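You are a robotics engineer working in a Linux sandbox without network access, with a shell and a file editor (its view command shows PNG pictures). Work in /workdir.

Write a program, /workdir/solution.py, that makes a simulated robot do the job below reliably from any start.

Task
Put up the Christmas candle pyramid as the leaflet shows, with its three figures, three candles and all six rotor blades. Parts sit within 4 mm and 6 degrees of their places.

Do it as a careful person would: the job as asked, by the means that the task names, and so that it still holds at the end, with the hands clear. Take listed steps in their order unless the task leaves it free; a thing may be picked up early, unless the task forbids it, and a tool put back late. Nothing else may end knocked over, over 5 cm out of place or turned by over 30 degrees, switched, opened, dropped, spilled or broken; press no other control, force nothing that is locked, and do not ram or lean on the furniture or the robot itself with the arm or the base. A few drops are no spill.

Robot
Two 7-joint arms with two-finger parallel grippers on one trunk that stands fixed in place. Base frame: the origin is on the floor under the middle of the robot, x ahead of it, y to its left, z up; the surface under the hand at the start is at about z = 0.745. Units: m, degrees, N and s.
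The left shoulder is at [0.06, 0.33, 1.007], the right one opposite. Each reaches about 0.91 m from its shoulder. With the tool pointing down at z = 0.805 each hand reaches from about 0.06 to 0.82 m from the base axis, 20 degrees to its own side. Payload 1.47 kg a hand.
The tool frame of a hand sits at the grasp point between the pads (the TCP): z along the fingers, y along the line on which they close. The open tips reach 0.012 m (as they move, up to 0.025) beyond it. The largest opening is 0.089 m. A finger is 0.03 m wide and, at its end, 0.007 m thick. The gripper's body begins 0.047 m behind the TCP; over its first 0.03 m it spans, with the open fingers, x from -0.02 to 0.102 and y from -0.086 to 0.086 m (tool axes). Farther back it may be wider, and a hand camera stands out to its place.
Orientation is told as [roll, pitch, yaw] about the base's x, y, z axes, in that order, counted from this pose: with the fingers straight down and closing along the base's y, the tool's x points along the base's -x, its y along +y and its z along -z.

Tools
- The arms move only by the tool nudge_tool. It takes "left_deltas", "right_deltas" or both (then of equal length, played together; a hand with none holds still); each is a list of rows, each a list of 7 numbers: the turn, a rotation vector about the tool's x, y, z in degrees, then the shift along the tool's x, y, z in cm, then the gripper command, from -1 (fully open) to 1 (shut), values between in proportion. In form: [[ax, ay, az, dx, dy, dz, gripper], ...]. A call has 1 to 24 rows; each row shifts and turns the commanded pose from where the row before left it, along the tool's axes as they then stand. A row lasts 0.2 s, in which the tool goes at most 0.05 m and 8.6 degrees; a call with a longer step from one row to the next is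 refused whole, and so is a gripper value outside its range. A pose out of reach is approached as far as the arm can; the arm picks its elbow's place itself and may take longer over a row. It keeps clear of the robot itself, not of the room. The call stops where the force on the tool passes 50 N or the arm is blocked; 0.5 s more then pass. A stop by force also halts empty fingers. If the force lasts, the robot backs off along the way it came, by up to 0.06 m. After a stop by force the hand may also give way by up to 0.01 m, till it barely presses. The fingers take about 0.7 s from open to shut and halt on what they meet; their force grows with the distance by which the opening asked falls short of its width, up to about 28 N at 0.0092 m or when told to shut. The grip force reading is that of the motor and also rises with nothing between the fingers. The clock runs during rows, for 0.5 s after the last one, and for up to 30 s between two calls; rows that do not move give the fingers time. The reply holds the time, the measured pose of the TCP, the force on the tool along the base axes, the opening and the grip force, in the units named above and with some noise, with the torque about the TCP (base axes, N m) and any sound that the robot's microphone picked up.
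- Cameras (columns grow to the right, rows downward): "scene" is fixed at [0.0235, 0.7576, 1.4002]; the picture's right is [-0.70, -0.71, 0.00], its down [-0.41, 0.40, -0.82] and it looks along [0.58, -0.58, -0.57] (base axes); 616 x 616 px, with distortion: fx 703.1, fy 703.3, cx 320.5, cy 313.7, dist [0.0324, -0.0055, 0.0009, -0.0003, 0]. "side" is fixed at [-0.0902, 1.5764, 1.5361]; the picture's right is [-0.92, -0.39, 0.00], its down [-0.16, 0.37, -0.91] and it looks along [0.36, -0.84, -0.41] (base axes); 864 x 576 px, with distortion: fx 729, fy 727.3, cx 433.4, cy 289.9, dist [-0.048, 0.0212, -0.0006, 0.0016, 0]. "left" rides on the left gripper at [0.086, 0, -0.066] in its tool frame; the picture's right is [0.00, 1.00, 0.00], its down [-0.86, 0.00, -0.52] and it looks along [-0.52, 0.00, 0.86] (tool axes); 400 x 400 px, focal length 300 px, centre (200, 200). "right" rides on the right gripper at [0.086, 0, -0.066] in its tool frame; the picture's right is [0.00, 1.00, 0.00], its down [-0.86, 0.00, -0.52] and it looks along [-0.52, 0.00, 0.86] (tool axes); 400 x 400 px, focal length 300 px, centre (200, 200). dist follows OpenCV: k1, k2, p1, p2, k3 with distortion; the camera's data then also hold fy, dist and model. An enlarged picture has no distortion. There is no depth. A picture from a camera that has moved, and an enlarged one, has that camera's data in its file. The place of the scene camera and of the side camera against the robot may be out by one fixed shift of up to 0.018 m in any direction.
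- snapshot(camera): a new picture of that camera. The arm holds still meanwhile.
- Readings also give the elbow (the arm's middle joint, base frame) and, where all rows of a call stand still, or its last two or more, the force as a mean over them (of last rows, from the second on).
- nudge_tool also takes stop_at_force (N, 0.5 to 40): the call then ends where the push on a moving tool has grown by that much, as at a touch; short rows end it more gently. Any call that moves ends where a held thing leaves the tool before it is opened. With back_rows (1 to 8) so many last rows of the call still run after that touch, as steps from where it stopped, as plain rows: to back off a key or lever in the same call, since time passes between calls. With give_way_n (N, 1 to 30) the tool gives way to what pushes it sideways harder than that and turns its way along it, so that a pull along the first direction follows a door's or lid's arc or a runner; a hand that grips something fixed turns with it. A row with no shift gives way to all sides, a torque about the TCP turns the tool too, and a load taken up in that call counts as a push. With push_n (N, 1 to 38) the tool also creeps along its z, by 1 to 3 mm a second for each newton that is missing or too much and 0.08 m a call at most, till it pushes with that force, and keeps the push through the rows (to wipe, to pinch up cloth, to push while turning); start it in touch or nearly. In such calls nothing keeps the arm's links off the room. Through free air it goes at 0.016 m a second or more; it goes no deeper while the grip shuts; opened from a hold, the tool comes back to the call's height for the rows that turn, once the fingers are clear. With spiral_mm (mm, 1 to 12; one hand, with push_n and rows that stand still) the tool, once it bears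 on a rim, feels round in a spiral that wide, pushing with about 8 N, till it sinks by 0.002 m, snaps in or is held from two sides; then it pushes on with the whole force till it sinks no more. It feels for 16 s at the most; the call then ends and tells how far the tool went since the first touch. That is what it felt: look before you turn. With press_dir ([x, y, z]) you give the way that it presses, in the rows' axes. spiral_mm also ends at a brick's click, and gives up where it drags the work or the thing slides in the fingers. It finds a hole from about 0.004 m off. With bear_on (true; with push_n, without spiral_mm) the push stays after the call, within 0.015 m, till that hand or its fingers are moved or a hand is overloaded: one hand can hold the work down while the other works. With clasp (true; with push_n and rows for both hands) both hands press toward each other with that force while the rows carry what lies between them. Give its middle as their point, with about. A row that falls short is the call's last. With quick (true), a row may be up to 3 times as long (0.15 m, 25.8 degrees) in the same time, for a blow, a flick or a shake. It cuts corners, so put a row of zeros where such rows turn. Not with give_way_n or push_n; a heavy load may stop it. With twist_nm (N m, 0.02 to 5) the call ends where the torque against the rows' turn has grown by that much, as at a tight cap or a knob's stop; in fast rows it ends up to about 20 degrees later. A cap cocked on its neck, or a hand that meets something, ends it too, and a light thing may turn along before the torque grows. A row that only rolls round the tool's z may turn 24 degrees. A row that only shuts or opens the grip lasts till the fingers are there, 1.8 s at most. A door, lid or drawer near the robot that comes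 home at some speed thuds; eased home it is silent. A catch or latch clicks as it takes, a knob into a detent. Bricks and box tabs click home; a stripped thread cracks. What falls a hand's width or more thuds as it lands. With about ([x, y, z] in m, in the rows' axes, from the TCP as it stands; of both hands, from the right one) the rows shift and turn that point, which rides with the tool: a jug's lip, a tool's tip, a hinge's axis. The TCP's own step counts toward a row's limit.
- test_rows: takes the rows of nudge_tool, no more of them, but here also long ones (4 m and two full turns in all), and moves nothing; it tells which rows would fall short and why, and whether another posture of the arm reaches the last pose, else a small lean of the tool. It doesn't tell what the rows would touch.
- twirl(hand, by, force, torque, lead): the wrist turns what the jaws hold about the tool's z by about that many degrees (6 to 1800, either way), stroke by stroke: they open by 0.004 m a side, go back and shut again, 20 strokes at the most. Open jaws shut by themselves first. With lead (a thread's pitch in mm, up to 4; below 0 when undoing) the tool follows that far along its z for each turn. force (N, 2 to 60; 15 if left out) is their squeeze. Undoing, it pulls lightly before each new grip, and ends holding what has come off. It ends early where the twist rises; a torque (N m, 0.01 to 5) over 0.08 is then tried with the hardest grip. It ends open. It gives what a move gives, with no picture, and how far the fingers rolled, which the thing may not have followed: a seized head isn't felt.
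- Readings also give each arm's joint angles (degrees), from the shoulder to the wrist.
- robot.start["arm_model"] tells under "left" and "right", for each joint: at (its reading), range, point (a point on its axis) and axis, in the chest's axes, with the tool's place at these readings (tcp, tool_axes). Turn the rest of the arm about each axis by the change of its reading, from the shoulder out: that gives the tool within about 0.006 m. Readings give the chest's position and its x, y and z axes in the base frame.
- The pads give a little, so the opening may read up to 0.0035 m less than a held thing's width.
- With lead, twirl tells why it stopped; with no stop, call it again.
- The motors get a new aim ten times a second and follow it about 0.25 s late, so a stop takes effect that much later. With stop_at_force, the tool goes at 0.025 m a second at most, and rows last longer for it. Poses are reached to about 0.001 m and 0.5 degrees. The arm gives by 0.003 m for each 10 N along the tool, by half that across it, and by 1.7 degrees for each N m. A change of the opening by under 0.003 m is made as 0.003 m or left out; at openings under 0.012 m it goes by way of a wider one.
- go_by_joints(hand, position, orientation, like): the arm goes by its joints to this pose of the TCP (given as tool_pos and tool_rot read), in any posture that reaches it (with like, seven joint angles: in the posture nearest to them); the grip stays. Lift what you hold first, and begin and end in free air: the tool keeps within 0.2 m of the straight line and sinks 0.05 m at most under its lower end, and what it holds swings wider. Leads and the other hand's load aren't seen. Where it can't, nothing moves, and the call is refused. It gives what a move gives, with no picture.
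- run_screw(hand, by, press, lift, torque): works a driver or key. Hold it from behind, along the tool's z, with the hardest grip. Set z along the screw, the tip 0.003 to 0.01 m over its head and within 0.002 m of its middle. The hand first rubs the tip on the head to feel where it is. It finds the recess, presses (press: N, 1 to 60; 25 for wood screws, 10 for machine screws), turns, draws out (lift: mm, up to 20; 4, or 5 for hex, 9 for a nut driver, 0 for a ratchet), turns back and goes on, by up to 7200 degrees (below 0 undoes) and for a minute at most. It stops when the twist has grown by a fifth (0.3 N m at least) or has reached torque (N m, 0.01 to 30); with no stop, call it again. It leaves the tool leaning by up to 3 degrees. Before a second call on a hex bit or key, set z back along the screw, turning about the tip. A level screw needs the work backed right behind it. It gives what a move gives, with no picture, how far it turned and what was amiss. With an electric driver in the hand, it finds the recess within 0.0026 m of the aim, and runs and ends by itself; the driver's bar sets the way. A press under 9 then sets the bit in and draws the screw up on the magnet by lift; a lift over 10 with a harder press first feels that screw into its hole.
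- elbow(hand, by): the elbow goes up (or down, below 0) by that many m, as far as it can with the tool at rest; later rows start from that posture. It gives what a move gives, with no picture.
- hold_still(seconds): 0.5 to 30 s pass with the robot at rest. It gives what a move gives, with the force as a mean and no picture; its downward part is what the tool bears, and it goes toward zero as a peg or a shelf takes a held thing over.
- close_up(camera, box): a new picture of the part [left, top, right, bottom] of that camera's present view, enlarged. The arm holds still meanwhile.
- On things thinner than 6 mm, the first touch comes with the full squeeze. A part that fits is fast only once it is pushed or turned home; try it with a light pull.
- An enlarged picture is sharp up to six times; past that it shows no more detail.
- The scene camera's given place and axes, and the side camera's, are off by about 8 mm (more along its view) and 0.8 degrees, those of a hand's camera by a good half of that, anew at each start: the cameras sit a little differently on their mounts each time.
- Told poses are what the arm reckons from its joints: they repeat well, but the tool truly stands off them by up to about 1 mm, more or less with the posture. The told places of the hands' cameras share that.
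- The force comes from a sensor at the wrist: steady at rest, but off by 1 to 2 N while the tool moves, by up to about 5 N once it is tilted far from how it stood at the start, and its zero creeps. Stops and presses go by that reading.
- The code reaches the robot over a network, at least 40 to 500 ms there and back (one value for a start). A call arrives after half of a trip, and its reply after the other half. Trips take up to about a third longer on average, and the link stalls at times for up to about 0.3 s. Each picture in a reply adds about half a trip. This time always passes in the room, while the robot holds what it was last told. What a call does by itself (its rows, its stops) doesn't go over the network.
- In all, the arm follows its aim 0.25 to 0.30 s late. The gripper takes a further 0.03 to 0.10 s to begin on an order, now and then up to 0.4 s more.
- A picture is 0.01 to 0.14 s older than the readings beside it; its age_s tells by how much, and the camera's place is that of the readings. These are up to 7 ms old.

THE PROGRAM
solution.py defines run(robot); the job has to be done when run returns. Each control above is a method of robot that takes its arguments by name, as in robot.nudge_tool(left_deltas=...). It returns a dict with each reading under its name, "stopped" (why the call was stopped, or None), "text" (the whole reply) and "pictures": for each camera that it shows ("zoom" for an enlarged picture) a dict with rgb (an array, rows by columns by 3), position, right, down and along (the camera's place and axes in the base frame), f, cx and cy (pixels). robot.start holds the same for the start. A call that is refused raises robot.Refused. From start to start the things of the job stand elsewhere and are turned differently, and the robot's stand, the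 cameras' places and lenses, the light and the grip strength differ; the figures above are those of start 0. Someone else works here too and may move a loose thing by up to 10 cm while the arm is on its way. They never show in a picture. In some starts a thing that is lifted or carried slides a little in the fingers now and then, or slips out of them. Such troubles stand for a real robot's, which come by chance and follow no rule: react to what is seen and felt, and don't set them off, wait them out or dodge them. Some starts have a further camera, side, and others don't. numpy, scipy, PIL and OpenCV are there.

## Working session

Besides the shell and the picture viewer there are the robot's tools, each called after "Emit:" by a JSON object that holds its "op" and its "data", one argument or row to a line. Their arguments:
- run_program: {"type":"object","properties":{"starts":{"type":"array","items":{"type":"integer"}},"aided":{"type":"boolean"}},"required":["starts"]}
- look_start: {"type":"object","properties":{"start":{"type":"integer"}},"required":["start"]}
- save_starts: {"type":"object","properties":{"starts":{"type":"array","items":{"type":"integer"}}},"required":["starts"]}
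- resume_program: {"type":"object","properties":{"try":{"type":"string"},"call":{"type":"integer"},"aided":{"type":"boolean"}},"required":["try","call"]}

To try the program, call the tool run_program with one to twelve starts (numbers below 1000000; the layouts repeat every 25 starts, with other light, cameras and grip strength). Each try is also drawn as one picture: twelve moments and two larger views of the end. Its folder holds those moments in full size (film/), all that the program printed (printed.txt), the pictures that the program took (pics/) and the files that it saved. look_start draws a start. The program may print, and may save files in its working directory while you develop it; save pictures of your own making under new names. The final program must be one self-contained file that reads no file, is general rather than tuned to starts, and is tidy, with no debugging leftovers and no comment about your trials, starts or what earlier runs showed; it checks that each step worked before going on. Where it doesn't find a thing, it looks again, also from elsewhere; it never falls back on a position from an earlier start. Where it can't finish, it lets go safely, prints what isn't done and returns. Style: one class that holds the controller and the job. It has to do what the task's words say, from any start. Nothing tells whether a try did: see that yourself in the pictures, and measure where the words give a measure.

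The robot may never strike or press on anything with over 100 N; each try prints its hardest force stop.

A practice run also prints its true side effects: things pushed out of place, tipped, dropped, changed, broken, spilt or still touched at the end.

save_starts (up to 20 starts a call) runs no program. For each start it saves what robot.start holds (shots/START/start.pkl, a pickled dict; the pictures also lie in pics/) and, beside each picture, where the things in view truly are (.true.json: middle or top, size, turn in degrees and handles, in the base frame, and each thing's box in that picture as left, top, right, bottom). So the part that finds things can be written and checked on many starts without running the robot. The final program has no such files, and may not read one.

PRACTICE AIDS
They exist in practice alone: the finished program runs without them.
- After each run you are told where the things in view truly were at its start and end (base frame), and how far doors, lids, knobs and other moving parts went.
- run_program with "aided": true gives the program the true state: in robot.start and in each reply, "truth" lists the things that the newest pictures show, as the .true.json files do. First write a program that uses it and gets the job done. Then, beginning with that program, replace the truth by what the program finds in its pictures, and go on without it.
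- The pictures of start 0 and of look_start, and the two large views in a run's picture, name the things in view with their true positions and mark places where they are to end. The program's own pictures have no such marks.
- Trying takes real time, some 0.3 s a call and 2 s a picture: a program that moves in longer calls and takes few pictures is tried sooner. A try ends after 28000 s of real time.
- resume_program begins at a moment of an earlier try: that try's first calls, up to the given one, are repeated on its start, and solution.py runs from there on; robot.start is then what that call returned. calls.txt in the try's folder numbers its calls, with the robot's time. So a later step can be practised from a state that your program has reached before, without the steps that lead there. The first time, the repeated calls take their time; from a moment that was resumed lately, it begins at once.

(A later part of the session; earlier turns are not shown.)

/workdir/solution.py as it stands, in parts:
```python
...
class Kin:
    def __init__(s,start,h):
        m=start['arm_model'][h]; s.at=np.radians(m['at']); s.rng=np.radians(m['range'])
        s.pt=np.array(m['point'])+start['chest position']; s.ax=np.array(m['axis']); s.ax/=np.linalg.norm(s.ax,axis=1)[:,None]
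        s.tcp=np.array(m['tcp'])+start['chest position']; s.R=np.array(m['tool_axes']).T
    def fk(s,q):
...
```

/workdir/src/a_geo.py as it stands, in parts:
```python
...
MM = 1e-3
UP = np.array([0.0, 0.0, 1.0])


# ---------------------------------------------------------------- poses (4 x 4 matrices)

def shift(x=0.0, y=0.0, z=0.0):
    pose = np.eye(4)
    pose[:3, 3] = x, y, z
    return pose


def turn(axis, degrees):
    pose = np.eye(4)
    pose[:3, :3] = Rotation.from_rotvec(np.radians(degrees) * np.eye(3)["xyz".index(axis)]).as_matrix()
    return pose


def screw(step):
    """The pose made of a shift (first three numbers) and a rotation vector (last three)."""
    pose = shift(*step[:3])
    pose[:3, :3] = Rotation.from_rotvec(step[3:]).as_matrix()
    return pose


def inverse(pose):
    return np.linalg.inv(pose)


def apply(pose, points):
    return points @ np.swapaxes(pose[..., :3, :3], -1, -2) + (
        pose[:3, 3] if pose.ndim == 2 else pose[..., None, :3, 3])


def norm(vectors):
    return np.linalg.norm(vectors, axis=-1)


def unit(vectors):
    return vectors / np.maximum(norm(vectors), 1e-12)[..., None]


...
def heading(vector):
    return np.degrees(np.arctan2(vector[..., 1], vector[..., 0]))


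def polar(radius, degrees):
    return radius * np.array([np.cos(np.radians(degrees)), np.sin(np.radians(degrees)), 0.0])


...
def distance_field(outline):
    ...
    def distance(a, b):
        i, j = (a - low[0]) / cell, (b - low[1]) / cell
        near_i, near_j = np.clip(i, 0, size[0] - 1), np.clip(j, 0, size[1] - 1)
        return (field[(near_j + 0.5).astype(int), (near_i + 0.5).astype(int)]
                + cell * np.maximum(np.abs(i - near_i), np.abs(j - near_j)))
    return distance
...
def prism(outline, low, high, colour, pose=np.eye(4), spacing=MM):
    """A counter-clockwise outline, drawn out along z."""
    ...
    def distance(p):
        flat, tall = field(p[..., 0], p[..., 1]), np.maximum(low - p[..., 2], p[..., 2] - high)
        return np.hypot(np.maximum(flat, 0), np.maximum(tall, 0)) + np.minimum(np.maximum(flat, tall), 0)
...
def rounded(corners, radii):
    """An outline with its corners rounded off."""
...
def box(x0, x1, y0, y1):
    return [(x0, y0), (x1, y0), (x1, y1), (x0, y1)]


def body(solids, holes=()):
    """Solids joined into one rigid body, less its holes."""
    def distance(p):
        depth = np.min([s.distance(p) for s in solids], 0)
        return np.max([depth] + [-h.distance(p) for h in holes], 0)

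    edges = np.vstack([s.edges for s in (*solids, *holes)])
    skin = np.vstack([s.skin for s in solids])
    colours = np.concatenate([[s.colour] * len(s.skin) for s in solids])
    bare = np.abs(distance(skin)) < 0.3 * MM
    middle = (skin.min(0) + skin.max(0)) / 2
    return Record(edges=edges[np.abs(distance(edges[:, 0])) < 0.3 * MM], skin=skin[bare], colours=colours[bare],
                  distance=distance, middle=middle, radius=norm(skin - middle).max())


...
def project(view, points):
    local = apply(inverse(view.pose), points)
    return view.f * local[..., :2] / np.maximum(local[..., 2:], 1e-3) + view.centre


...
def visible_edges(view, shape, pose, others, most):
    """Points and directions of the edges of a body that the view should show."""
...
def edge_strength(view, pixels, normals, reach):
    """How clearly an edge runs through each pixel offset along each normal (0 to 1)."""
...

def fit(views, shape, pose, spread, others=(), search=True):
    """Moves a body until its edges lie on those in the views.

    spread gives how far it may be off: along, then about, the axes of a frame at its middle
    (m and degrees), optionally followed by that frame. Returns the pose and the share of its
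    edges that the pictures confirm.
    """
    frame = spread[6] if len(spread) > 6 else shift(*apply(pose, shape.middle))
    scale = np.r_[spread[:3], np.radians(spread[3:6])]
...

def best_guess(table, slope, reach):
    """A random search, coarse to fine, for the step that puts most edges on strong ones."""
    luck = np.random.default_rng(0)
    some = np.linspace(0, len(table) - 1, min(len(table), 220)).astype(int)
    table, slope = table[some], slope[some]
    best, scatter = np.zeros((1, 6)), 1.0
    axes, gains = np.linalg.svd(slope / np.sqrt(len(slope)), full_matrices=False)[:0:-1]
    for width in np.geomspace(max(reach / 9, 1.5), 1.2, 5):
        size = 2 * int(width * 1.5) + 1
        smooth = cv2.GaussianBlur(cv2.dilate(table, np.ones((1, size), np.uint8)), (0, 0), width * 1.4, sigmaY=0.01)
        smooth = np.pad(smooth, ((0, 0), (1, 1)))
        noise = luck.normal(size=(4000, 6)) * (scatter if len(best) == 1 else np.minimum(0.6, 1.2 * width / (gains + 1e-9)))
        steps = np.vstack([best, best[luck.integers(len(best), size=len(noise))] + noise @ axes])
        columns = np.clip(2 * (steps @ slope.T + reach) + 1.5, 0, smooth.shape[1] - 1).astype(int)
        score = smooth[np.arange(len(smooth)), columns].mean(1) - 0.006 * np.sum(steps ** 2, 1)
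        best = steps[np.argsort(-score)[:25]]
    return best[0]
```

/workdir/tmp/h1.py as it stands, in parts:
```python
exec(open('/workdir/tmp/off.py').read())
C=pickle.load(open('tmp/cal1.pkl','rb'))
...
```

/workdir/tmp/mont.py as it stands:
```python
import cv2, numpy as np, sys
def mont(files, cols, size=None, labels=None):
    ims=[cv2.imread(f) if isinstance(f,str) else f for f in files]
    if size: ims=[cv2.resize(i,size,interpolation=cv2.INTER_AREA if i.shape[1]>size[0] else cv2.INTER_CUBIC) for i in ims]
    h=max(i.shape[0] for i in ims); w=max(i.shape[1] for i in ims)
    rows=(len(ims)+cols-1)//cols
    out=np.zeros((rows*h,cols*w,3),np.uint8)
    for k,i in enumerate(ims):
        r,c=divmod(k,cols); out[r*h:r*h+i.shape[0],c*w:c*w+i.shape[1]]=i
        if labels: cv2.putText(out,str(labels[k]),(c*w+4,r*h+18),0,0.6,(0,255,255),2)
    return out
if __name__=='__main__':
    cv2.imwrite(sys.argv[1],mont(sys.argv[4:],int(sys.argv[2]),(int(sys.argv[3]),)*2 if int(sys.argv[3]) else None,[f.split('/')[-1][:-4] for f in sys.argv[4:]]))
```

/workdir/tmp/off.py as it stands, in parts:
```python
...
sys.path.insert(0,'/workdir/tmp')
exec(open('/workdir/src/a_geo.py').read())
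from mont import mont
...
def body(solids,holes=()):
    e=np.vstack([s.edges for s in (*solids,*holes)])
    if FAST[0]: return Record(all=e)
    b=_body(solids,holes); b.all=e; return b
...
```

```bash
cd /workdir; python3 - <<'EOF'
s=open('src/a_geo.py').read()
head,tail=s.split("def fit(views")
rest="def best_guess"+tail.split("def best_guess")[1]
new='''def fit(sights, pose, spread, frame=None, others=(), search=True):
    """Moves a rigid group until its edges lie on those in the pictures.

    sights lists (view, shape, the shape's pose in the group). spread tells how far the group may be
    off, along and about the axes of frame (mm, degrees). Returns the pose and the share of its edges
    that the pictures confirm.
    """
    if frame is None and sights:
        frame = shift(*apply(pose @ sights[0][2], sights[0][1].middle))
    scale = np.r_[np.multiply(spread[:3], MM), np.radians(spread[3:])]
    start, total, support, count = pose, np.zeros(6), 0.0, 0
    for stage, widths in enumerate(((2.5, 1.8, 1.3), (1.8, 1.3, 1.0, 0.8), (1.0, 0.8, 0.8))):
        slopes, tables = [], []
        for view, shape, offset in sights:
            points, ways = visible_edges(view, shape, pose @ offset, others, 500)
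            if len(points):
                pixels = project(view, points)
                normals = unit(project(view, points + 1e-4 * ways) - pixels)[:, ::-1] * [1, -1]
                moved = [apply(frame @ screw(step) @ inverse(frame), points) for step in np.diag(scale) / 100]
                slopes.append(np.stack([np.sum((project(view, p) - pixels) * normals, 1) for p in moved], 1) * 100)
                tables.append((view, pixels, normals))
        count = sum(map(len, slopes))
        if count < 25:
            return start, 0.0
        slope = np.vstack(slopes)
        reach = int(np.clip(2 * np.percentile(norm(slope), 80), 6, 90)) if search and not stage else 6
        table = np.vstack([edge_strength(*entry, reach) for entry in tables])
        offsets = np.arange(-reach, reach + 0.01, 0.5)
        step = best_guess(table, slope, reach) if search and not stage else np.zeros(6)
        for width in np.repeat(widths, 2):
            pull = table * np.exp(-0.5 * ((offsets - (slope @ step)[:, None]) / width) ** 2)
            mass = pull.sum(1)
            weighted = slope.T * (mass / (mass + 0.5) / (12 * width ** 2))
            step = np.linalg.solve(weighted @ slope + np.eye(6),
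                                   weighted @ (pull @ offsets / np.maximum(mass, 1e-9)) - total)
        total += step
        pose = frame @ screw(step * scale) @ inverse(frame) @ pose
        support = (table * (np.abs(offsets - (slope @ step)[:, None]) < 1.1)).max(1).mean()
    return pose, support * min(1.0, count / 80)


'''
open('tmp/a_geo_old.py','w').write(s)
open('src/a_geo.py','w').write(head+new+rest)
o=open('tmp/off.py').read().replace("/workdir/src/a_geo.py","/workdir/tmp/a_geo_old.py"); open('tmp/off.py','w').write(o)
EOF
cat > src/c_arm.py <<'EOF'


# ---------------------------------------------------------------- arms and hands

TOOL_DOWN = np.diag([-1.0, 1.0, -1.0, 1.0])
WIDEST = 88.8 * MM
FINGER = body([prism(rounded(box(-14.66, 14.66, -38.3, -1), [2.83] * 4), 0.09, 2.5, "black"),
               prism(rounded(box(-16.08, 16.08, -39.73, 0), [0, 0, 3.68, 3.68]), 2, 7, "black"),
               prism(rounded(box(-8, 8, -50, -6.52), [0, 0, 7.9, 7.9]), 6, 14, "black")])
FINGER_POINTS = np.vstack([thinned(FINGER.edges[:, 0], 2.5 * MM), thinned(FINGER.skin, 5 * MM)])
# Balls (x, y, z, radius in mm, tool axes) round the gripper's body, its rear box and its camera.
HAND_BALLS = MM * np.array(
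    [(x, y, -54, 9) for x in (-14, 23) for y in range(-40, 41, 16)]
    + [(4, y, -72, 27) for y in (-25, 0, 25)] + [(2, y, -100, 35) for y in (-17, 17)]
    + [(0, y, -130, 38) for y in (-10, 10)] + [(0, 0, -165, 45), (0, 0, -205, 48), (0, 0, -250, 50)]
    + [(-43, y, z, 17) for y in (-7, 7) for z in (-91, -108)]
    + [(92, 0, -81, 22), (70, 0, -100, 10), (52, 0, -112, 12)])


def tip_depth(gap):
    """How far the fingertips reach beyond the TCP at this opening."""
    return np.sqrt(0.055 ** 2 - (gap / 2 - 0.009) ** 2) - 0.0299


def finger_poses(gap):
    return [turn("z", side) @ shift(0, -gap / 2, tip_depth(gap)) @ turn("x", 90) for side in (0, 180)]


def hand_balls(gap):
    """Balls round the hand without its fingers."""
    root = np.array([0, gap / 2 + 0.011, tip_depth(gap) - 0.045, 0.011])
    knuckle = np.array([0, 0.049 + 0.43 * gap * (1.15 - 2.2 * gap), -0.044 - 3.0 * gap ** 2, 0.009])
    links = np.linspace(root, knuckle, 4)
    return np.vstack([HAND_BALLS, links, links * [1, -1, 1, 1]])


def leaning(azimuth, pitch):
    """The tool pointing down and, by pitch, toward azimuth, which is also the camera's side."""
    return turn("z", azimuth) @ turn("y", -pitch) @ turn("x", 180)


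def arm_chain(start, hand):
    model = start["arm_model"][hand]
    chest, tool = shift(*start["chest position"]), shift(*model["tcp"])
    chest[:3, :3], tool[:3, :3] = np.transpose(start["chest axes"]), np.transpose(model["tool_axes"])
    limits = np.radians(model["range"]) + np.radians([6, -6])
    limits[3] = np.radians([38, 165])
    return Record(rest=np.radians(model["at"]), low=limits[:, 0], high=limits[:, 1], tool=chest @ tool,
                  points=apply(chest, np.array(model["point"])), axes=unit(np.array(model["axis"])) @ chest[:3, :3].T)


def forward(arm, joints):
    """Tool poses, and the joints' places and axes, for rows of joint angles."""
    frame = np.tile(np.eye(4), (len(joints), 1, 1))
    places, axes = [], []
    for point, axis, angles in zip(arm.points, arm.axes, (joints - arm.rest).T[..., None, None]):
        places.append(frame[:, :3, :3] @ point + frame[:, :3, 3])
        axes.append(frame[:, :3, :3] @ axis)
        cross = np.cross(np.eye(3), axis)
        frame[:, :3, :3] = frame[:, :3, :3] @ (np.eye(3) + np.sin(angles) * cross + (1 - np.cos(angles)) * cross @ cross)
        frame[:, :3, 3] = places[-1] - frame[:, :3, :3] @ point
    return frame @ arm.tool, np.stack(places, 1), np.stack(axes, 1)


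def first_guess(arm, poses):
    """Elbow-up joint angles that point the arm at the poses and turn the hand their way."""
    joints = np.tile(np.radians([0, 15, 0, 105, 0, 50, 0]), (len(poses), 1))
    wrists = poses[:, :3, 3] - 0.25 * poses[:, :3, 2]
    joints[:, 0] = np.radians(heading(wrists - arm.points[0])) * arm.axes[0, 2]
    tools, _, axes = forward(arm, joints)
    change = np.swapaxes(tools[:, :3, :3], 1, 2) @ poses[:, :3, :3]
    twist = np.arctan2(change[:, 1, 0] - change[:, 0, 1], change[:, 0, 0] + change[:, 1, 1])
    joints[:, 6] = twist * np.sum(axes[:, 6] * tools[:, :3, 2], 1)
    return joints


def solve(arm, poses, seeds=None):
    """Joint angles for the poses, and how awkward each posture is (infinite where none is found)."""
    poses = np.reshape(poses, (-1, 4, 4))
    joints = first_guess(arm, poses) if seeds is None else np.array(np.broadcast_to(seeds, (len(poses), 7)))
    strain, freedom = np.full(len(poses), np.inf), np.array([1, 1, 0.35, 1, 1, 1, 1])
    live = np.flatnonzero(norm(poses[:, :3, 3] - 0.247 * poses[:, :3, 2] - arm.points[0]) < 0.72)
    for damping in np.geomspace(3e-3, 1e-5, 24):
        if not len(live):
            break
        tools, places, axes = forward(arm, joints[live])
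        twist = Rotation.from_matrix(poses[live, :3, :3] @ np.swapaxes(tools[:, :3, :3], 1, 2)).as_rotvec()
        error = np.hstack([poses[live, :3, 3] - tools[:, :3, 3], 0.25 * twist])
        slopes = np.dstack([np.cross(axes, tools[:, None, :3, 3] - places), 0.25 * axes]) * freedom[:, None]
        square = np.swapaxes(slopes, 1, 2) @ slopes
        there = norm(error) < 0.3 * MM
        room = np.minimum(joints[live] - arm.low, arm.high - joints[live])[there]
        strain[live[there]] = (np.sum(np.exp(-room / 0.15), 1) + 0.25 * np.sum(joints[live[there]][:, [2, 4]] ** 2, 1)
                               + 0.01 / np.sqrt(np.linalg.eigvalsh(square[there])[:, 0] + 1e-6))
        step = (slopes @ np.linalg.solve(square + damping * np.eye(6), error[..., None]))[~there, :, 0] * freedom
        live = live[~there]
        step *= 0.5 / np.maximum(np.abs(step).max(1, keepdims=True), 0.5)
        joints[live] = np.clip(joints[live] + step, arm.low, arm.high)
    return joints, strain


def link_balls(arm, joints):
    """Balls round the forearm and upper arm, for rows of joint angles."""
    _, places, axes = forward(arm, joints)
    shoulder, elbow, wrist = places[:, 0], places[:, 3], places[:, 4]
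    back = axes[:, 4] * np.sign(np.sum(axes[:, 4] * (elbow - wrist), 1))[:, None]
    middles = [wrist + back * gone for gone in np.linspace(0, 0.3, 6)]
    middles += [elbow + (shoulder - elbow) * share for share in (0, 0.25, 0.5)]
    return np.pad(np.stack(middles, 1), ((0, 0), (0, 0), (0, 1)), constant_values=0.065)


def carried(poses, balls):
    """Balls given in a frame, at each of that frame's poses."""
    middles = apply(poses, balls[:, :3])
    return np.concatenate([middles, np.broadcast_to(balls[:, 3:], middles.shape[:-1] + (1,))], -1)


def dots(points, radius=0.0):
    return np.pad(points, ((0, 0), (0, 1)), constant_values=radius)


def clearance(balls, things, horizon=0.03):
    """For each row of balls, the least gap to the table and to the things, up to horizon."""
    gaps = np.minimum(balls[..., 2] - balls[..., 3] - TABLE, horizon)
    for thing in things:
        middle = apply(thing.pose, thing.shape.middle)
        near = norm(balls[..., :3] - middle) - balls[..., 3] - thing.shape.radius < gaps
        local = apply(inverse(thing.pose), balls[near][:, :3])
        rough = norm(np.maximum(np.abs(local - thing.shape.middle) - thing.shape.half, 0)) - balls[near][:, 3]
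        close = rough < gaps[near]
        rough[close] = thing.shape.distance(local[close]) - balls[near][close, 3]
        gaps[near] = np.minimum(gaps[near], rough)
    return gaps.min(-1)
EOF
python3 - <<'EOF'
s=open('/workdir/src/a_geo.py').read()
s=s.replace('''UP = np.array([0.0, 0.0, 1.0])
''','''UP = np.array([0.0, 0.0, 1.0])
TABLE = 0.745
HANDS = ("left", "right")
''')
s=s.replace('''distance=distance, middle=middle, radius=norm(skin - middle).max())''','''distance=distance, middle=middle, half=skin.max(0) - middle, radius=norm(skin - middle).max())


def thinned(points, cell):
    return points[np.unique(np.round(points / cell), axis=0, return_index=True)[1]]''')
s=s.replace('''        return (field[(near_j + 0.5).astype(int), (near_i + 0.5).astype(int)]
                + cell * np.maximum(np.abs(i - near_i), np.abs(j - near_j)))''','''        return (field[(near_j + 0.5).astype(int), (near_i + 0.5).astype(int)]
                + cell * np.maximum(np.abs(i - near_i), np.abs(j - near_j)))''')
open('/workdir/src/a_geo.py','w').write(s)
EOF
cat > src/e_job.py <<'EOF'


# ---------------------------------------------------------------- the controller and the job

class PyramidBuilder:
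    def __init__(self, robot):
        self.robot = robot
        self.state = robot.start
        self.arms = {hand: arm_chain(robot.start, hand) for hand in HANDS}
        self.opening = dict.fromkeys(HANDS, WIDEST)
        self.mount_error = dict.fromkeys(HANDS, np.eye(4))
        self.held = dict.fromkeys(HANDS)
        self.things = []

    # ------------------------------------------------------------ readings

    def tool(self, hand):
        pose = shift(*self.state[hand + "_tool_pos"])
        pose[:3, :3] = Rotation.from_euler("xyz", self.state[hand + "_tool_rot"], degrees=True).as_matrix()
        return pose @ TOOL_DOWN

    def joints(self, hand):
        return np.radians(self.state[hand + "_joint angles"])

    def gap(self, hand):
        return self.state[hand + "_finger_gap"]

    def force(self, hand):
        return np.array(self.state[hand + "_ft_force"])

    # ------------------------------------------------------------ moving

    def nudge(self, hand, rows, **options):
        grip = 1 - 2 * self.opening[hand] / WIDEST
        rows = [[*map(float, row), float(np.clip(grip, -1, 1))] for row in rows]
        self.state = self.robot.nudge_tool(**{hand + "_deltas": rows}, **options)

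    def set_jaws(self, hand, opening):
        self.opening[hand] = opening
        self.nudge(hand, np.zeros((1, 6)))

    def glide(self, hand, goal, step=10 * MM, touch=None):
        """Moves the tool along a straight line; False if something stopped it."""
        change = inverse(self.tool(hand)) @ goal
        twist = Rotation.from_matrix(change[:3, :3]).as_rotvec()
        count = int(max(norm(change[:3, 3]) / step, np.degrees(norm(twist)) / 4)) + 1
        rows = [np.r_[np.degrees(twist), 100 * Rotation.from_rotvec(-twist * i / count).apply(change[:3, 3])] / count
                for i in range(count)]
        for first in range(0, count, 24):
            self.nudge(hand, rows[first:first + 24], **({"stop_at_force": touch} if touch else {}))
            if self.state["stopped"]:
                return False
        return True

    def swing(self, hand, joints):
        pose = forward(self.arms[hand], joints[None])[0][0]
        angles = Rotation.from_matrix((pose @ TOOL_DOWN)[:3, :3]).as_euler("xyz", degrees=True)
        self.state = self.robot.go_by_joints(hand=hand, position=pose[:3, 3].tolist(), orientation=angles.tolist(),
                                             like=np.degrees(joints).tolist())
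        if self.state["stopped"]:
            raise RuntimeError(f"the {hand} arm was stopped on its way: {self.state['stopped']}")

    def arm_balls(self, hand, joints):
        """Balls round an arm, its fingers and what it holds, for rows of joint angles."""
        gap, load = self.gap(hand), self.held[hand]
        fingers = [dots(apply(pose, thinned(FINGER.skin, 12 * MM)), 4 * MM) for pose in finger_poses(gap)]
        balls = [hand_balls(gap), *fingers]
        if load:
            balls.append(dots(apply(load.in_hand, thinned(load.shape.skin, 8 * MM)), 2 * MM))
        tools = forward(self.arms[hand], joints)[0]
        return np.hstack([carried(tools, np.vstack(balls)), link_balls(self.arms[hand], joints)])

    def room(self, hand, joints):
        """How far the arm stays from everything else, for rows of joint angles."""
        other = HANDS[hand == "left"]
        mine = self.arm_balls(hand, joints)
        theirs = self.arm_balls(other, self.joints(other)[None])[0]
        big, theirs = mine[:, mine[0, :, 3] > 8 * MM], theirs[theirs[:, 3] > 8 * MM]
        apart = norm(big[:, :, None, :3] - theirs[:, :3]) - big[:, :, None, 3] - theirs[:, 3]
        return np.minimum(clearance(mine, self.obstacles()), apart.min((1, 2)) - 0.04)

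    def obstacles(self):
        return [thing for thing in self.things if all(thing is not load for load in self.held.values())]

    def raised(self, hand, joints, height):
        """A posture like this one with the tool at least that high, drawn in if need be."""
        pose = forward(self.arms[hand], joints[None])[0][0]
        rise = height - pose[2, 3]
        if rise < 5 * MM:
            return joints
        inward = polar(1, heading(self.arms[hand].points[0] - pose[:3, 3]))
        poses = [shift(*(rise * UP + back * inward)) @ pose for back in (0, 0.03, 0.08, -0.05)]
        found, strain = solve(self.arms[hand], np.array(poses), joints)
        return found[np.argmax(np.isfinite(strain))] if np.isfinite(strain).any() else joints

    def route(self, hand, goal):
        """The lowest free way by the joints to the goal posture, as a list of postures, or None."""
        start = self.joints(hand)
        lowest = forward(self.arms[hand], np.array([start, goal]))[0][:, 2, 3].min()
        ends = self.room(hand, np.array([start, goal]))
        for rise in (0, 0.03, 0.06, 0.09, 0.13, 0.18, 0.24, 0.32):
            stops = [start, self.raised(hand, start, lowest + rise), self.raised(hand, goal, lowest + rise), goal]
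            stops = [start] + [b for a, b in zip(stops, stops[1:]) if np.abs(b - a).max() > 1e-6]
            path = np.vstack([start] + [np.linspace(a, b, 3 + int(np.abs(b - a).max() / 0.02))
                                        for a, b in zip(stops, stops[1:])])
            tools = forward(self.arms[hand], path)[0][:, :3, 3]
            needed = np.min([np.full(len(path), 0.02), ends[0] - 2 * MM + 0.15 * norm(tools - tools[0]),
                             ends[1] - 2 * MM + 0.15 * norm(tools - tools[-1])], 0)
            if np.all(self.room(hand, path) >= needed):
                return stops
        return None

    def travel(self, hand, goal):
        """Goes to a posture in short hops; False, without moving, if no way is free."""
        stops = self.route(hand, goal)
        if stops is None:
            return False
        for a, b in zip(stops, stops[1:]):
            hops = int(np.max(np.abs(b - a) / np.radians([30, 30, 30, 40, 50, 40, 60]))) + 1
            for joints in np.linspace(a, b, hops + 1)[1:]:
                self.swing(hand, joints)
        return True

    def go_to(self, hand, poses):
        """Goes to the first of the poses to which there is a free way; False if there is none."""
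        joints, strain = solve(self.arms[hand], np.array(poses))
        joints = joints[np.isfinite(strain)]
        free = joints[self.room(hand, joints) > 0.012] if len(joints) else []
        return any(self.travel(hand, goal) for goal in free[:4])

    def park(self, hand):
        shoulder = self.arms[hand].points[0]
        outward = np.sign(shoulder[1])
        self.go_to(hand, [shift(*(shoulder + polar(0.38, outward * side) + 0.1 * UP)) @ leaning(outward * side, 15)
                          for side in (25, 40, 10)])

    # ------------------------------------------------------------ looking

    def camera(self, hand):
        return self.tool(hand) @ inverse(self.mount_error[hand]) @ CAMERA

    def picture(self, hand, points=None):
        """A view from a hand's camera, enlarged on the given points if there are any."""
        if points is None:
            shot = self.robot.snapshot(camera=hand)["pictures"][hand]
        else:
            pixels = project(Record(pose=self.camera(hand), f=300, centre=200), points)
            size = int(np.clip(np.ptp(pixels, axis=0).max(), 68, 400))
            left, top = np.clip((pixels.min(0) + pixels.max(0) - size) / 2, 0, 400 - size).astype(int).tolist()
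            shot = self.robot.close_up(camera=hand, box=[left, top, left + size, top + size])["pictures"]["zoom"]
        told, tool = shift(*shot["position"]), self.tool(hand)
        told[:3, :3] = Rotation.from_matrix(np.transpose([shot["right"], shot["down"], shot["along"]])).as_matrix()
        rgb = np.asarray(shot["rgb"])
        return Record(rgb=rgb, tone=cv2.GaussianBlur(np.log(rgb.astype(np.float32) + 25), (0, 0), 0.7),
                      pose=tool @ inverse(self.mount_error[hand]) @ inverse(tool) @ told, f=shot["f"],
                      centre=np.array([shot["cx"], shot["cy"]]) - 0.5, tool=tool, gap=self.gap(hand),
                      hand=[(FINGER, tool @ pose) for pose in finger_poses(self.gap(hand))])

    def calibrate(self, hand):
        """Finds how the camera really sits on its mount, from pictures of the hand's own fingers."""
        self.mount_error[hand], sights = np.eye(4), []
        for opening in (WIDEST, 0.03):
            self.set_jaws(hand, opening)
            self.nudge(hand, np.zeros((2, 6)))
            for pose in finger_poses(self.gap(hand)):
                corners = MM * np.array(list(product((-22, 22), (-42, 6), (-4, 16))))
                view = self.picture(hand, apply(self.tool(hand) @ pose, corners))
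                view.pose, view.hand = inverse(view.tool) @ view.pose, []
                sights.append((view, FINGER, pose))
        error, _ = fit(sights, np.eye(4), (3, 3, 7, 0.5, 0.5, 0.5), CAMERA)
        self.mount_error[hand], support = fit(sights, error, (1, 1, 3, 0.4, 0.4, 0.4), CAMERA)
        return support
EOF
python3 - <<'EOF'
s=open('/workdir/src/c_arm.py').read()
s=s.replace('WIDEST = 88.8 * MM\n','WIDEST = 88.8 * MM\nCAMERA = shift(0.086, 0, -0.066) @ turn("y", -31.1) @ turn("z", 90)\n')
open('/workdir/src/c_arm.py','w').write(s)
EOF
cat > tmp/sw.py <<'EOF'


def run(robot):
    import pickle, time
    b = PyramidBuilder(robot); log = []; t0 = time.time()
    pic = b.picture
    def picture(hand, points=None):
        v = pic(hand, points); log.append(dict(rgb=v.rgb, pose=v.pose, f=v.f, centre=v.centre, tool=v.tool, gap=v.gap, hand=hand)); return v
    b.picture = picture
    try:
        for hand in sorted(HANDS, key=lambda h: b.tool(h)[1, 3] * (1 if h == 'right' else -1)):
            print(hand, b.tool(hand)[:3, 3], np.degrees(b.joints(hand)))
            b.glide(hand, shift(0, 0, max(0, 1.08 - b.tool(hand)[2, 3])) @ b.tool(hand), 0.04)
        for hand in HANDS: b.park(hand); print('park', hand, b.tool(hand)[:3, 3], np.degrees(b.joints(hand)).round(), b.state['t'])
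        for hand, sign in (('left', 1), ('right', -1)):
            sh = b.arms[hand].points[0]
            ok = b.go_to(hand, [shift(0.58, sign * 0.2, 1.05) @ leaning(-sign * 10, 48)])
            s = b.calibrate(hand); e = inverse(CAMERA) @ inverse(b.mount_error[hand]) @ CAMERA
            print('calib', hand, ok, round(s, 2), (e[:3, 3] * 1e3).round(2), np.degrees(Rotation.from_matrix(e[:3, :3]).as_rotvec()).round(2))
            b.set_jaws(hand, 0.006)
            for az, r in ((4, .68), (7, .48), (24, .66), (32, .48), (44, .68), (60, .55)):
                p = polar(r, sign * az) + 1.05 * UP
                ok = b.go_to(hand, [shift(*p) @ leaning(heading(p - sh), 31 if r > .6 else 36)])
                print(hand, az, r, ok, np.degrees(b.joints(hand)).round(), b.state['t'])
                b.picture(hand)
            b.park(hand)
    finally:
        pickle.dump(dict(log=log, truth=robot.start.get('truth'), mount=b.mount_error), open('log.pkl', 'wb'))
        print('real', time.time() - t0, time.process_time())
EOF
cat src/a_geo.py src/c_arm.py src/e_job.py tmp/sw.py > solution.py; python3 -c "
import time;t=time.time()
import solution as s,pickle,numpy as np
print(time.time()-t,len(s.FINGER_POINTS))
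st=pickle.load(open('shots/0/start.pkl','rb'))
for h in s.HANDS:
  a=s.arm_chain(st,h); P=np.array([s.shift(.6,.1,.8)@s.leaning(az,p) for az in range(-180,180,10) for p in range(-20,70,5)])
  t=time.time(); q,c=s.solve(a,P); print(time.time()-t,np.isfinite(c).mean()); 
  for row in c.reshape(36,-1)[::2]: print(' '.join('%3.1f'%v if v<99 else ' . ' for v in row))
for g in (.0136,.0888,.04): print(s.hand_balls(g)[-5]*1e3)
"
```

```text
0.7480792999267578 467
0.06808638572692871 0.8441358024691358
0.2 0.2 0.2 0.3 0.4 0.4 0.5 0.6 0.6 0.7 1.1  .   .   .   .   .   .   . 
0.2 0.2 0.1 0.1 0.1 0.1 0.2 0.2 0.2 0.3 0.4 0.6  .   .   .   .   .   . 
0.2 0.1 0.1 0.1 0.1 0.1 0.1 0.1 0.2 0.2 0.2 0.2 0.3 0.4 0.6 1.2  .   . 
0.2 0.1 0.1 0.1 0.1 0.1 0.1 0.1 0.2 0.2 0.2 0.2 0.2 0.3 0.3 0.3 0.4 0.4
0.1 0.1 0.1 0.1 0.1 0.1 0.1 0.1 0.2 0.2 0.2 0.3 0.3 0.3 0.4 0.4 0.4 0.5
0.1 0.1 0.1 0.1 0.1 0.1 0.1 0.1 0.2 0.2 0.3 0.4 0.4 0.5 0.6 0.6 0.7 0.7
0.2 0.1 0.1 0.1 0.1 0.1 0.1 0.1 0.2 0.3 0.4 0.5 0.7 0.8 0.9 1.1 1.2 1.3
0.2 0.1 0.1 0.1 0.1 0.1 0.1 0.1 0.2 0.3 0.5 1.1 0.4 0.3 0.3 0.3 0.3 0.3
0.2 0.1 0.1 0.1 0.1 0.1 0.1 0.1 0.2 0.3 0.4 0.4 0.3 0.2 0.2 0.2 0.2 0.2
0.2 0.1 0.1 0.1 0.1 0.1 0.1 0.1 0.2 0.3 0.5 0.8 1.1 1.4 1.6 1.8 2.1 2.3
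0.2 0.1 0.1 0.1 0.1 0.1 0.1 0.1 0.2 0.3 0.4 0.5 0.6 0.7 0.8 0.9 1.0 1.1
0.1 0.1 0.1 0.1 0.1 0.1 0.1 0.1 0.2 0.2 0.3 0.3 0.4 0.4 0.5 0.5 0.6 0.6
0.1 0.1 0.1 0.1 0.1 0.1 0.1 0.1 0.2 0.2 0.2 0.2 0.3 0.3 0.3 0.4 0.4 0.4
0.2 0.1 0.1 0.1 0.1 0.1 0.1 0.1 0.2 0.2 0.2 0.2 0.2 0.3 0.3 0.3 0.4 0.5
0.2 0.1 0.1 0.1 0.1 0.1 0.1 0.2 0.2 0.2 0.2 0.3 0.4 0.7  .   .   .   . 
0.2 0.2 0.1 0.1 0.2 0.2 0.2 0.2 0.3 0.3 0.5 1.1  .   .   .   .   .   . 
0.3 0.3 0.4 0.5 0.6 0.7 0.8 0.9 0.9 1.1 1.8  .   .   .   .   .   .   . 
 .   .   .   .   .   .   .   .   .   .   .   .   .   .   .   .   .   . 
0.058115243911743164 0.6157407407407407
0.2 0.2 0.2 0.2 0.3 0.6  .   .   .   .   .   .   .   .   .   .   .   . 
0.3 0.3 0.4 0.5 0.7 1.2  .   .   .   .   .   .   .   .   .   .   .   . 
 .   .   .   .   .   .   .   .   .   .   .   .   .   .   .   .   .   . 
0.2 0.3 0.3 0.4 0.6 1.0  .   .   .   .   .   .   .   .   .   .   .   . 
0.2 0.2 0.2 0.2 0.3 0.6  .   .   .   .   .   .   .   .   .   .   .   . 
0.2 0.2 0.2 0.2 0.3 0.4 0.8  .   .   .   .   .   .   .   .   .   .   . 
0.3 0.2 0.2 0.2 0.3 0.3 0.4 0.4 0.6 0.9  .   .   .   .   .   .   .   . 
0.8 0.5 0.4 0.3 0.3 0.2 0.2 0.2 0.2 0.3 0.3 0.3 0.3 0.4 0.4 0.5 0.5 0.6
 .   .  1.0 0.4 0.3 0.2 0.2 0.2 0.2 0.2 0.2 0.3 0.3 0.4 0.4 0.5 0.5 0.6
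 .   .   .  0.6 0.3 0.2 0.2 0.1 0.2 0.2 0.2 0.3 0.4 0.6 0.7 0.8 0.9 1.0
 .   .   .  0.7 0.3 0.2 0.1 0.1 0.1 0.2 0.3 0.4 0.6 0.6 0.4 0.3 0.3 0.3
 .   .   .  0.8 0.3 0.2 0.1 0.1 0.1 0.2 0.2 0.3 0.3 0.3 0.2 0.2 0.1 0.1
 .   .   .  0.7 0.3 0.2 0.1 0.1 0.1 0.2 0.3 0.4 0.6 1.0 1.8 0.8 0.6 0.5
 .   .   .  0.5 0.3 0.2 0.2 0.1 0.2 0.2 0.2 0.3 0.4 0.5 0.6 0.7 0.8 0.9
 .   .  0.8 0.4 0.3 0.2 0.2 0.2 0.2 0.2 0.2 0.3 0.3 0.4 0.4 0.5 0.5 0.6
0.6 0.4 0.4 0.3 0.3 0.2 0.2 0.2 0.3 0.3 0.3 0.3 0.4 0.4 0.5 0.5 0.6 0.7
0.2 0.2 0.2 0.2 0.3 0.3 0.4 0.5 0.8  .   .   .   .   .   .   .   .   . 
0.2 0.2 0.2 0.2 0.3 0.4 0.9  .   .   .   .   .   .   .   .   .   .   . 
[  0.          55.55022784 -44.55488      9.        ]
[  0.          85.45197376 -67.65632      9.        ]
[  0.      67.2664 -48.8      9.    ]
```

Emit:
{"op": "run_program", "data": {
  "starts": [0,23],
  "aided": true
}}

```text
start 0: the program ran to its end; ended at 68 s after 62 calls; force stops 0; side effects: none; picture: runs/013_start0/film.png
truly, at the start (base frame, m): pyramid plinth middle [0.703, 0.133, 0.76], turned 0.0 degrees; turntable middle [0.616, 0.346, 0.768], turned -89.0 degrees; wooden snowman middle [0.438, -0.006, 0.756], turned 93.0 degrees; wooden fir middle [0.408, -0.131, 0.756], turned 89.0 degrees; wooden fir middle [0.444, -0.197, 0.757], turned 88.0 degrees; slim red candle middle [0.624, 0.014, 0.772], turned -27.0 degrees; turned pillar middle [0.707, 0.509, 0.815], turned -89.0 degrees; slim red candle middle [0.528, -0.03, 0.778], turned 7.0 degrees; turned pillar middle [0.708, 0.449, 0.815], turned -89.0 degrees; slim red candle middle [0.682, -0.113, 0.778], turned -160.0 degrees; turned pillar middle [0.708, 0.389, 0.815], turned -89.0 degrees; pyramid shaft middle [0.709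, 0.329, 0.812], turned -89.0 degrees; three-armed yoke middle [0.562, 0.465, 0.755], turned -89.0 degrees; rotor hub middle [0.521, 0.337, 0.774], turned -89.0 degrees; rotor blade middle [0.734, -0.044, 0.755], turned 36.0 degrees; rotor blade middle [0.755, -0.207, 0.755], turned -9.0 degrees
truly, at the end (base frame, m): pyramid plinth middle [0.703, 0.133, 0.76], turned 0.0 degrees; turntable middle [0.616, 0.346, 0.768], turned -89.0 degrees; wooden snowman middle [0.438, -0.006, 0.756], turned 93.0 degrees; wooden fir middle [0.408, -0.131, 0.756], turned 89.0 degrees; wooden fir middle [0.444, -0.197, 0.757], turned 88.0 degrees; slim red candle middle [0.624, 0.014, 0.772], turned -27.0 degrees; turned pillar middle [0.707, 0.509, 0.815], turned -89.0 degrees; slim red candle middle [0.528, -0.03, 0.778], turned 7.0 degrees; turned pillar middle [0.708, 0.449, 0.815], turned -89.0 degrees; slim red candle middle [0.682, -0.113, 0.778], turned -160.0 degrees; turned pillar middle [0.708, 0.389, 0.815], turned -89.0 degrees; pyramid shaft middle [0.709, 0.329, 0.812], turned -89.0 degrees; three-armed yoke middle [0.562, 0.465, 0.755], turned -89.0 degrees; rotor hub middle [0.521, 0.337, 0.774], turned -89.0 degrees; rotor blade middle [0.734, -0.044, 0.755], turned 36.0 degrees; rotor blade middle [0.755, -0.207, 0.755], turned -9.0 degrees
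left [0.4357 0.2818 1.0093] [  55.5  -26.2  -40.9  128.5  -17.7   72.7 -157. ]
right [ 0.4599 -0.0537  0.993 ] [  29.4    2.2    5.4  110.1   -0.2   67.7 -145.1]
park left [0.4039 0.4901 1.1072] [-25. -31.  -0. 127.  -0.  69.   0.] 8.2
park right [ 0.4037 -0.491   1.1071] [-25. -31.   0. 127.   0.  69.  -0.] 13.8
calib left True 0.8 [-1.86  0.65  0.81] [-0.25  0.23 -0.21]
left 4 0.68 True [24. 18.  1. 93. -1. 38.  1.] 27.0
left 7 0.48 True [ 33. -19.  -0. 138.  -0.  25.   0.] 30.7
left 24 0.66 True [  6.  -7.   0. 124.   0.  33.   0.] 32.2
left 32 0.48 True [ 12. -53.   0. 159.   1.  37.  -0.] 35.1
left 44 0.68 True [-18. -26.  -0. 141.  -0.  35.   0.] 37.6
left 60 0.55 False [-18. -26.  -0. 141.  -0.  35.   0.] 37.6
calib right True 0.76 [ -3.85   1.08 -11.05] [ 0.15 -0.33 -0.13]
right 4 0.68 True [23. 18.  2. 93. -1. 38.  1.] 53.7
right 7 0.48 True [ 33. -19.   0. 138.  -0.  26.   0.] 56.7
right 24 0.66 True [  7.  -8.  -1. 124.  -0.  33.  -0.] 59.1
right 32 0.48 True [ 12. -53.   0. 159.   0.  38.  -0.] 62.8
right 44 0.68 True [-18. -26.  -1. 140.  -0.  35.   0.] 65.5
right 60 0.55 False [-18. -26.  -1. 140.  -0.  35.   0.] 65.5
real 66.26546454429626 1.942043094

start 23: the program ran to its end; ended at 66 s after 61 calls; force stops 0; side effects: none; picture: runs/013_start23/film.png
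truly, at the start (base frame, m): pyramid plinth middle [0.558, -0.434, 0.76], turned -134.0 degrees; turntable middle [0.701, -0.277, 0.768], turned -133.0 degrees; wooden snowman middle [0.306, -0.466, 0.781], turned -135.0 degrees; wooden fir middle [0.303, -0.536, 0.764], turned 23.0 degrees; wooden fir middle [0.243, -0.472, 0.775], turned 132.0 degrees; slim red candle middle [0.284, -0.433, 0.772], turned -1.0 degrees; turned pillar middle [0.879, -0.22, 0.815], turned -133.0 degrees; slim red candle middle [0.391, -0.442, 0.772], turned -84.0 degrees; turned pillar middle [0.838, -0.264, 0.815], turned -133.0 degrees; slim red candle middle [0.219, -0.553, 0.778], turned -135.0 degrees; turned pillar middle [0.798, -0.308, 0.815], turned -133.0 degrees; pyramid shaft middle [0.757, -0.352, 0.812], turned -133.0 degrees; three-armed yoke middle [0.743, -0.152, 0.755], turned -133.0 degrees; rotor hub middle [0.625, -0.217, 0.774], turned -133.0 degrees; rotor blade middle [0.481, -0.627, 0.755], turned -38.0 degrees; rotor blade middle [0.362, -0.709, 0.762], turned 18.0 degrees
truly, at the end (base frame, m): pyramid plinth middle [0.558, -0.434, 0.76], turned -134.0 degrees; turntable middle [0.701, -0.277, 0.768], turned -133.0 degrees; wooden snowman middle [0.306, -0.466, 0.781], turned -135.0 degrees; wooden fir middle [0.303, -0.536, 0.764], turned 23.0 degrees; wooden fir middle [0.243, -0.472, 0.775], turned 132.0 degrees; slim red candle middle [0.284, -0.433, 0.772], turned -1.0 degrees; turned pillar middle [0.879, -0.22, 0.815], turned -133.0 degrees; slim red candle middle [0.391, -0.442, 0.772], turned -84.0 degrees; turned pillar middle [0.838, -0.264, 0.815], turned -133.0 degrees; slim red candle middle [0.219, -0.553, 0.778], turned -135.0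 degrees; turned pillar middle [0.798, -0.308, 0.815], turned -133.0 degrees; pyramid shaft middle [0.757, -0.352, 0.812], turned -133.0 degrees; three-armed yoke middle [0.743, -0.152, 0.755], turned -133.0 degrees; rotor hub middle [0.625, -0.217, 0.774], turned -133.0 degrees; rotor blade middle [0.481, -0.627, 0.755], turned -38.0 degrees; rotor blade middle [0.362, -0.709, 0.762], turned 18.0 degrees
right [ 0.3643 -0.4937  1.0942] [-65.4 -29.7  27.4 120.1  13.2  86.8 138.1]
left [ 0.3889 -0.0477  1.0651] [  37.7    4.3   11.8   95.8   -0.9   79.9 -130.4]
park left [0.4039 0.4909 1.1077] [-25. -31.   0. 127.  -0.  69.   0.] 7.1
park right [ 0.4045 -0.491   1.107 ] [-25. -31.   0. 127.   0.  69.  -0.] 12.4
calib left True 0.85 [-6.41 -3.05  4.7 ] [-0.01 -0.1  -0.21]
left 4 0.68 True [24. 18.  0. 93.  0. 38. -0.] 24.9
left 7 0.48 True [ 33. -19.   0. 138.   0.  25.  -0.] 28.0
left 24 0.66 True [  7.  -8.  -1. 124.  -0.  33.  -0.] 30.4
left 32 0.48 True [ 12. -53.   0. 159.   0.  38.   0.] 33.3
left 44 0.68 True [-18. -27.  -0. 141.  -1.  35.   1.] 37.4
left 60 0.55 False [-18. -27.  -0. 141.  -1.  35.   1.] 37.4
calib right True 0.86 [-3.77 -2.59  3.62] [-0.13  0.75 -0.06]
right 4 0.68 True [24. 18.  1. 93. -1. 38.  1.] 52.3
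right 7 0.48 True [ 33. -19.   0. 138.  -1.  26.   1.] 55.4
right 24 0.66 True [  7.  -8.  -1. 124.  -0.  33.   0.] 57.8
right 32 0.48 True [ 11. -53.   1. 159.   1.  38.  -1.] 61.5
right 44 0.68 True [-18. -27.  -0. 141.  -0.  35.   0.] 63.9
right 60 0.55 False [-18. -27.  -0. 141.  -0.  35.   0.] 63.9
real 63.90374684333801 1.935332094
```

```bash
cd /workdir; ls runs; cat runs/013*/printed.txt runs/014*/printed.txt | cut -c1-200
```

```text
002_start1
004_start0
005_start0
006_start0
007_start0
008_start0
009_start0
010_start20
011_start0
012_start0
013_start0
013_start23
left [0.4357 0.2818 1.0093] [  55.5  -26.2  -40.9  128.5  -17.7   72.7 -157. ]
right [ 0.4599 -0.0537  0.993 ] [  29.4    2.2    5.4  110.1   -0.2   67.7 -145.1]
park left [0.4039 0.4901 1.1072] [-25. -31.  -0. 127.  -0.  69.   0.] 8.2
park right [ 0.4037 -0.491   1.1071] [-25. -31.   0. 127.   0.  69.  -0.] 13.8
calib left True 0.8 [-1.86  0.65  0.81] [-0.25  0.23 -0.21]
left 4 0.68 True [24. 18.  1. 93. -1. 38.  1.] 27.0
left 7 0.48 True [ 33. -19.  -0. 138.  -0.  25.   0.] 30.7
left 24 0.66 True [  6.  -7.   0. 124.   0.  33.   0.] 32.2
left 32 0.48 True [ 12. -53.   0. 159.   1.  37.  -0.] 35.1
left 44 0.68 True [-18. -26.  -0. 141.  -0.  35.   0.] 37.6
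left 60 0.55 False [-18. -26.  -0. 141.  -0.  35.   0.] 37.6
calib right True 0.76 [ -3.85   1.08 -11.05] [ 0.15 -0.33 -0.13]
right 4 0.68 True [23. 18.  2. 93. -1. 38.  1.] 53.7
right 7 0.48 True [ 33. -19.   0. 138.  -0.  26.   0.] 56.7
right 24 0.66 True [  7.  -8.  -1. 124.  -0.  33.  -0.] 59.1
right 32 0.48 True [ 12. -53.   0. 159.   0.  38.  -0.] 62.8
right 44 0.68 True [-18. -26.  -1. 140.  -0.  35.   0.] 65.5
right 60 0.55 False [-18. -26.  -1. 140.  -0.  35.   0.] 65.5
real 66.26546454429626 1.942043094
right [ 0.3643 -0.4937  1.0942] [-65.4 -29.7  27.4 120.1  13.2  86.8 138.1]
left [ 0.3889 -0.0477  1.0651] [  37.7    4.3   11.8   95.8   -0.9   79.9 -130.4]
park left [0.4039 0.4909 1.1077] [-25. -31.   0. 127.  -0.  69.   0.] 7.1
park right [ 0.4045 -0.491   1.107 ] [-25. -31.   0. 127.   0.  69.  -0.] 12.4
calib left True 0.85 [-6.41 -3.05  4.7 ] [-0.01 -0.1  -0.21]
left 4 0.68 True [24. 18.  0. 93.  0. 38. -0.] 24.9
left 7 0.48 True [ 33. -19.   0. 138.   0.  25.  -0.] 28.0
left 24 0.66 True [  7.  -8.  -1. 124.  -0.  33.  -0.] 30.4
left 32 0.48 True [ 12. -53.   0. 159.   0.  38.   0.] 33.3
left 44 0.68 True [-18. -27.  -0. 141.  -1.  35.   1.] 37.4
left 60 0.55 False [-18. -27.  -0. 141.  -1.  35.   1.] 37.4
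calib right True 0.86 [-3.77 -2.59  3.62] [-0.13  0.75 -0.06]
right 4 0.68 True [24. 18.  1. 93. -1. 38.  1.] 52.3
right 7 0.48 True [ 33. -19.   0. 138.  -1.  26.   1.] 55.4
right 24 0.66 True [  7.  -8.  -1. 124.  -0.  33.   0.] 57.8
right 32 0.48 True [ 11. -53.   1. 159.   1.  38.  -1.] 61.5
right 44 0.68 True [-18. -27.  -0. 141.  -0.  35.   0.] 63.9
right 60 0.55 False [-18. -27.  -0. 141.  -0.  35.   0.] 63.9
real 63.90374684333801 1.935332094cat: 'runs/014*/printed.txt': No such file or directory
```

```bash
cd /workdir; python3 - <<'EOF'
import pickle,cv2,sys
sys.path.insert(0,'tmp'); from mont import mont
L=pickle.load(open('runs/013_start0/log.pkl','rb'))['log']
ims=[d['rgb'][...,::-1] for d in L if d['f']<310]
cv2.imwrite('tmp/a.png',mont([ims[i] for i in (0,1,2,3,6,7,8,9)],4))
EOF
```

```text
(no output)
```

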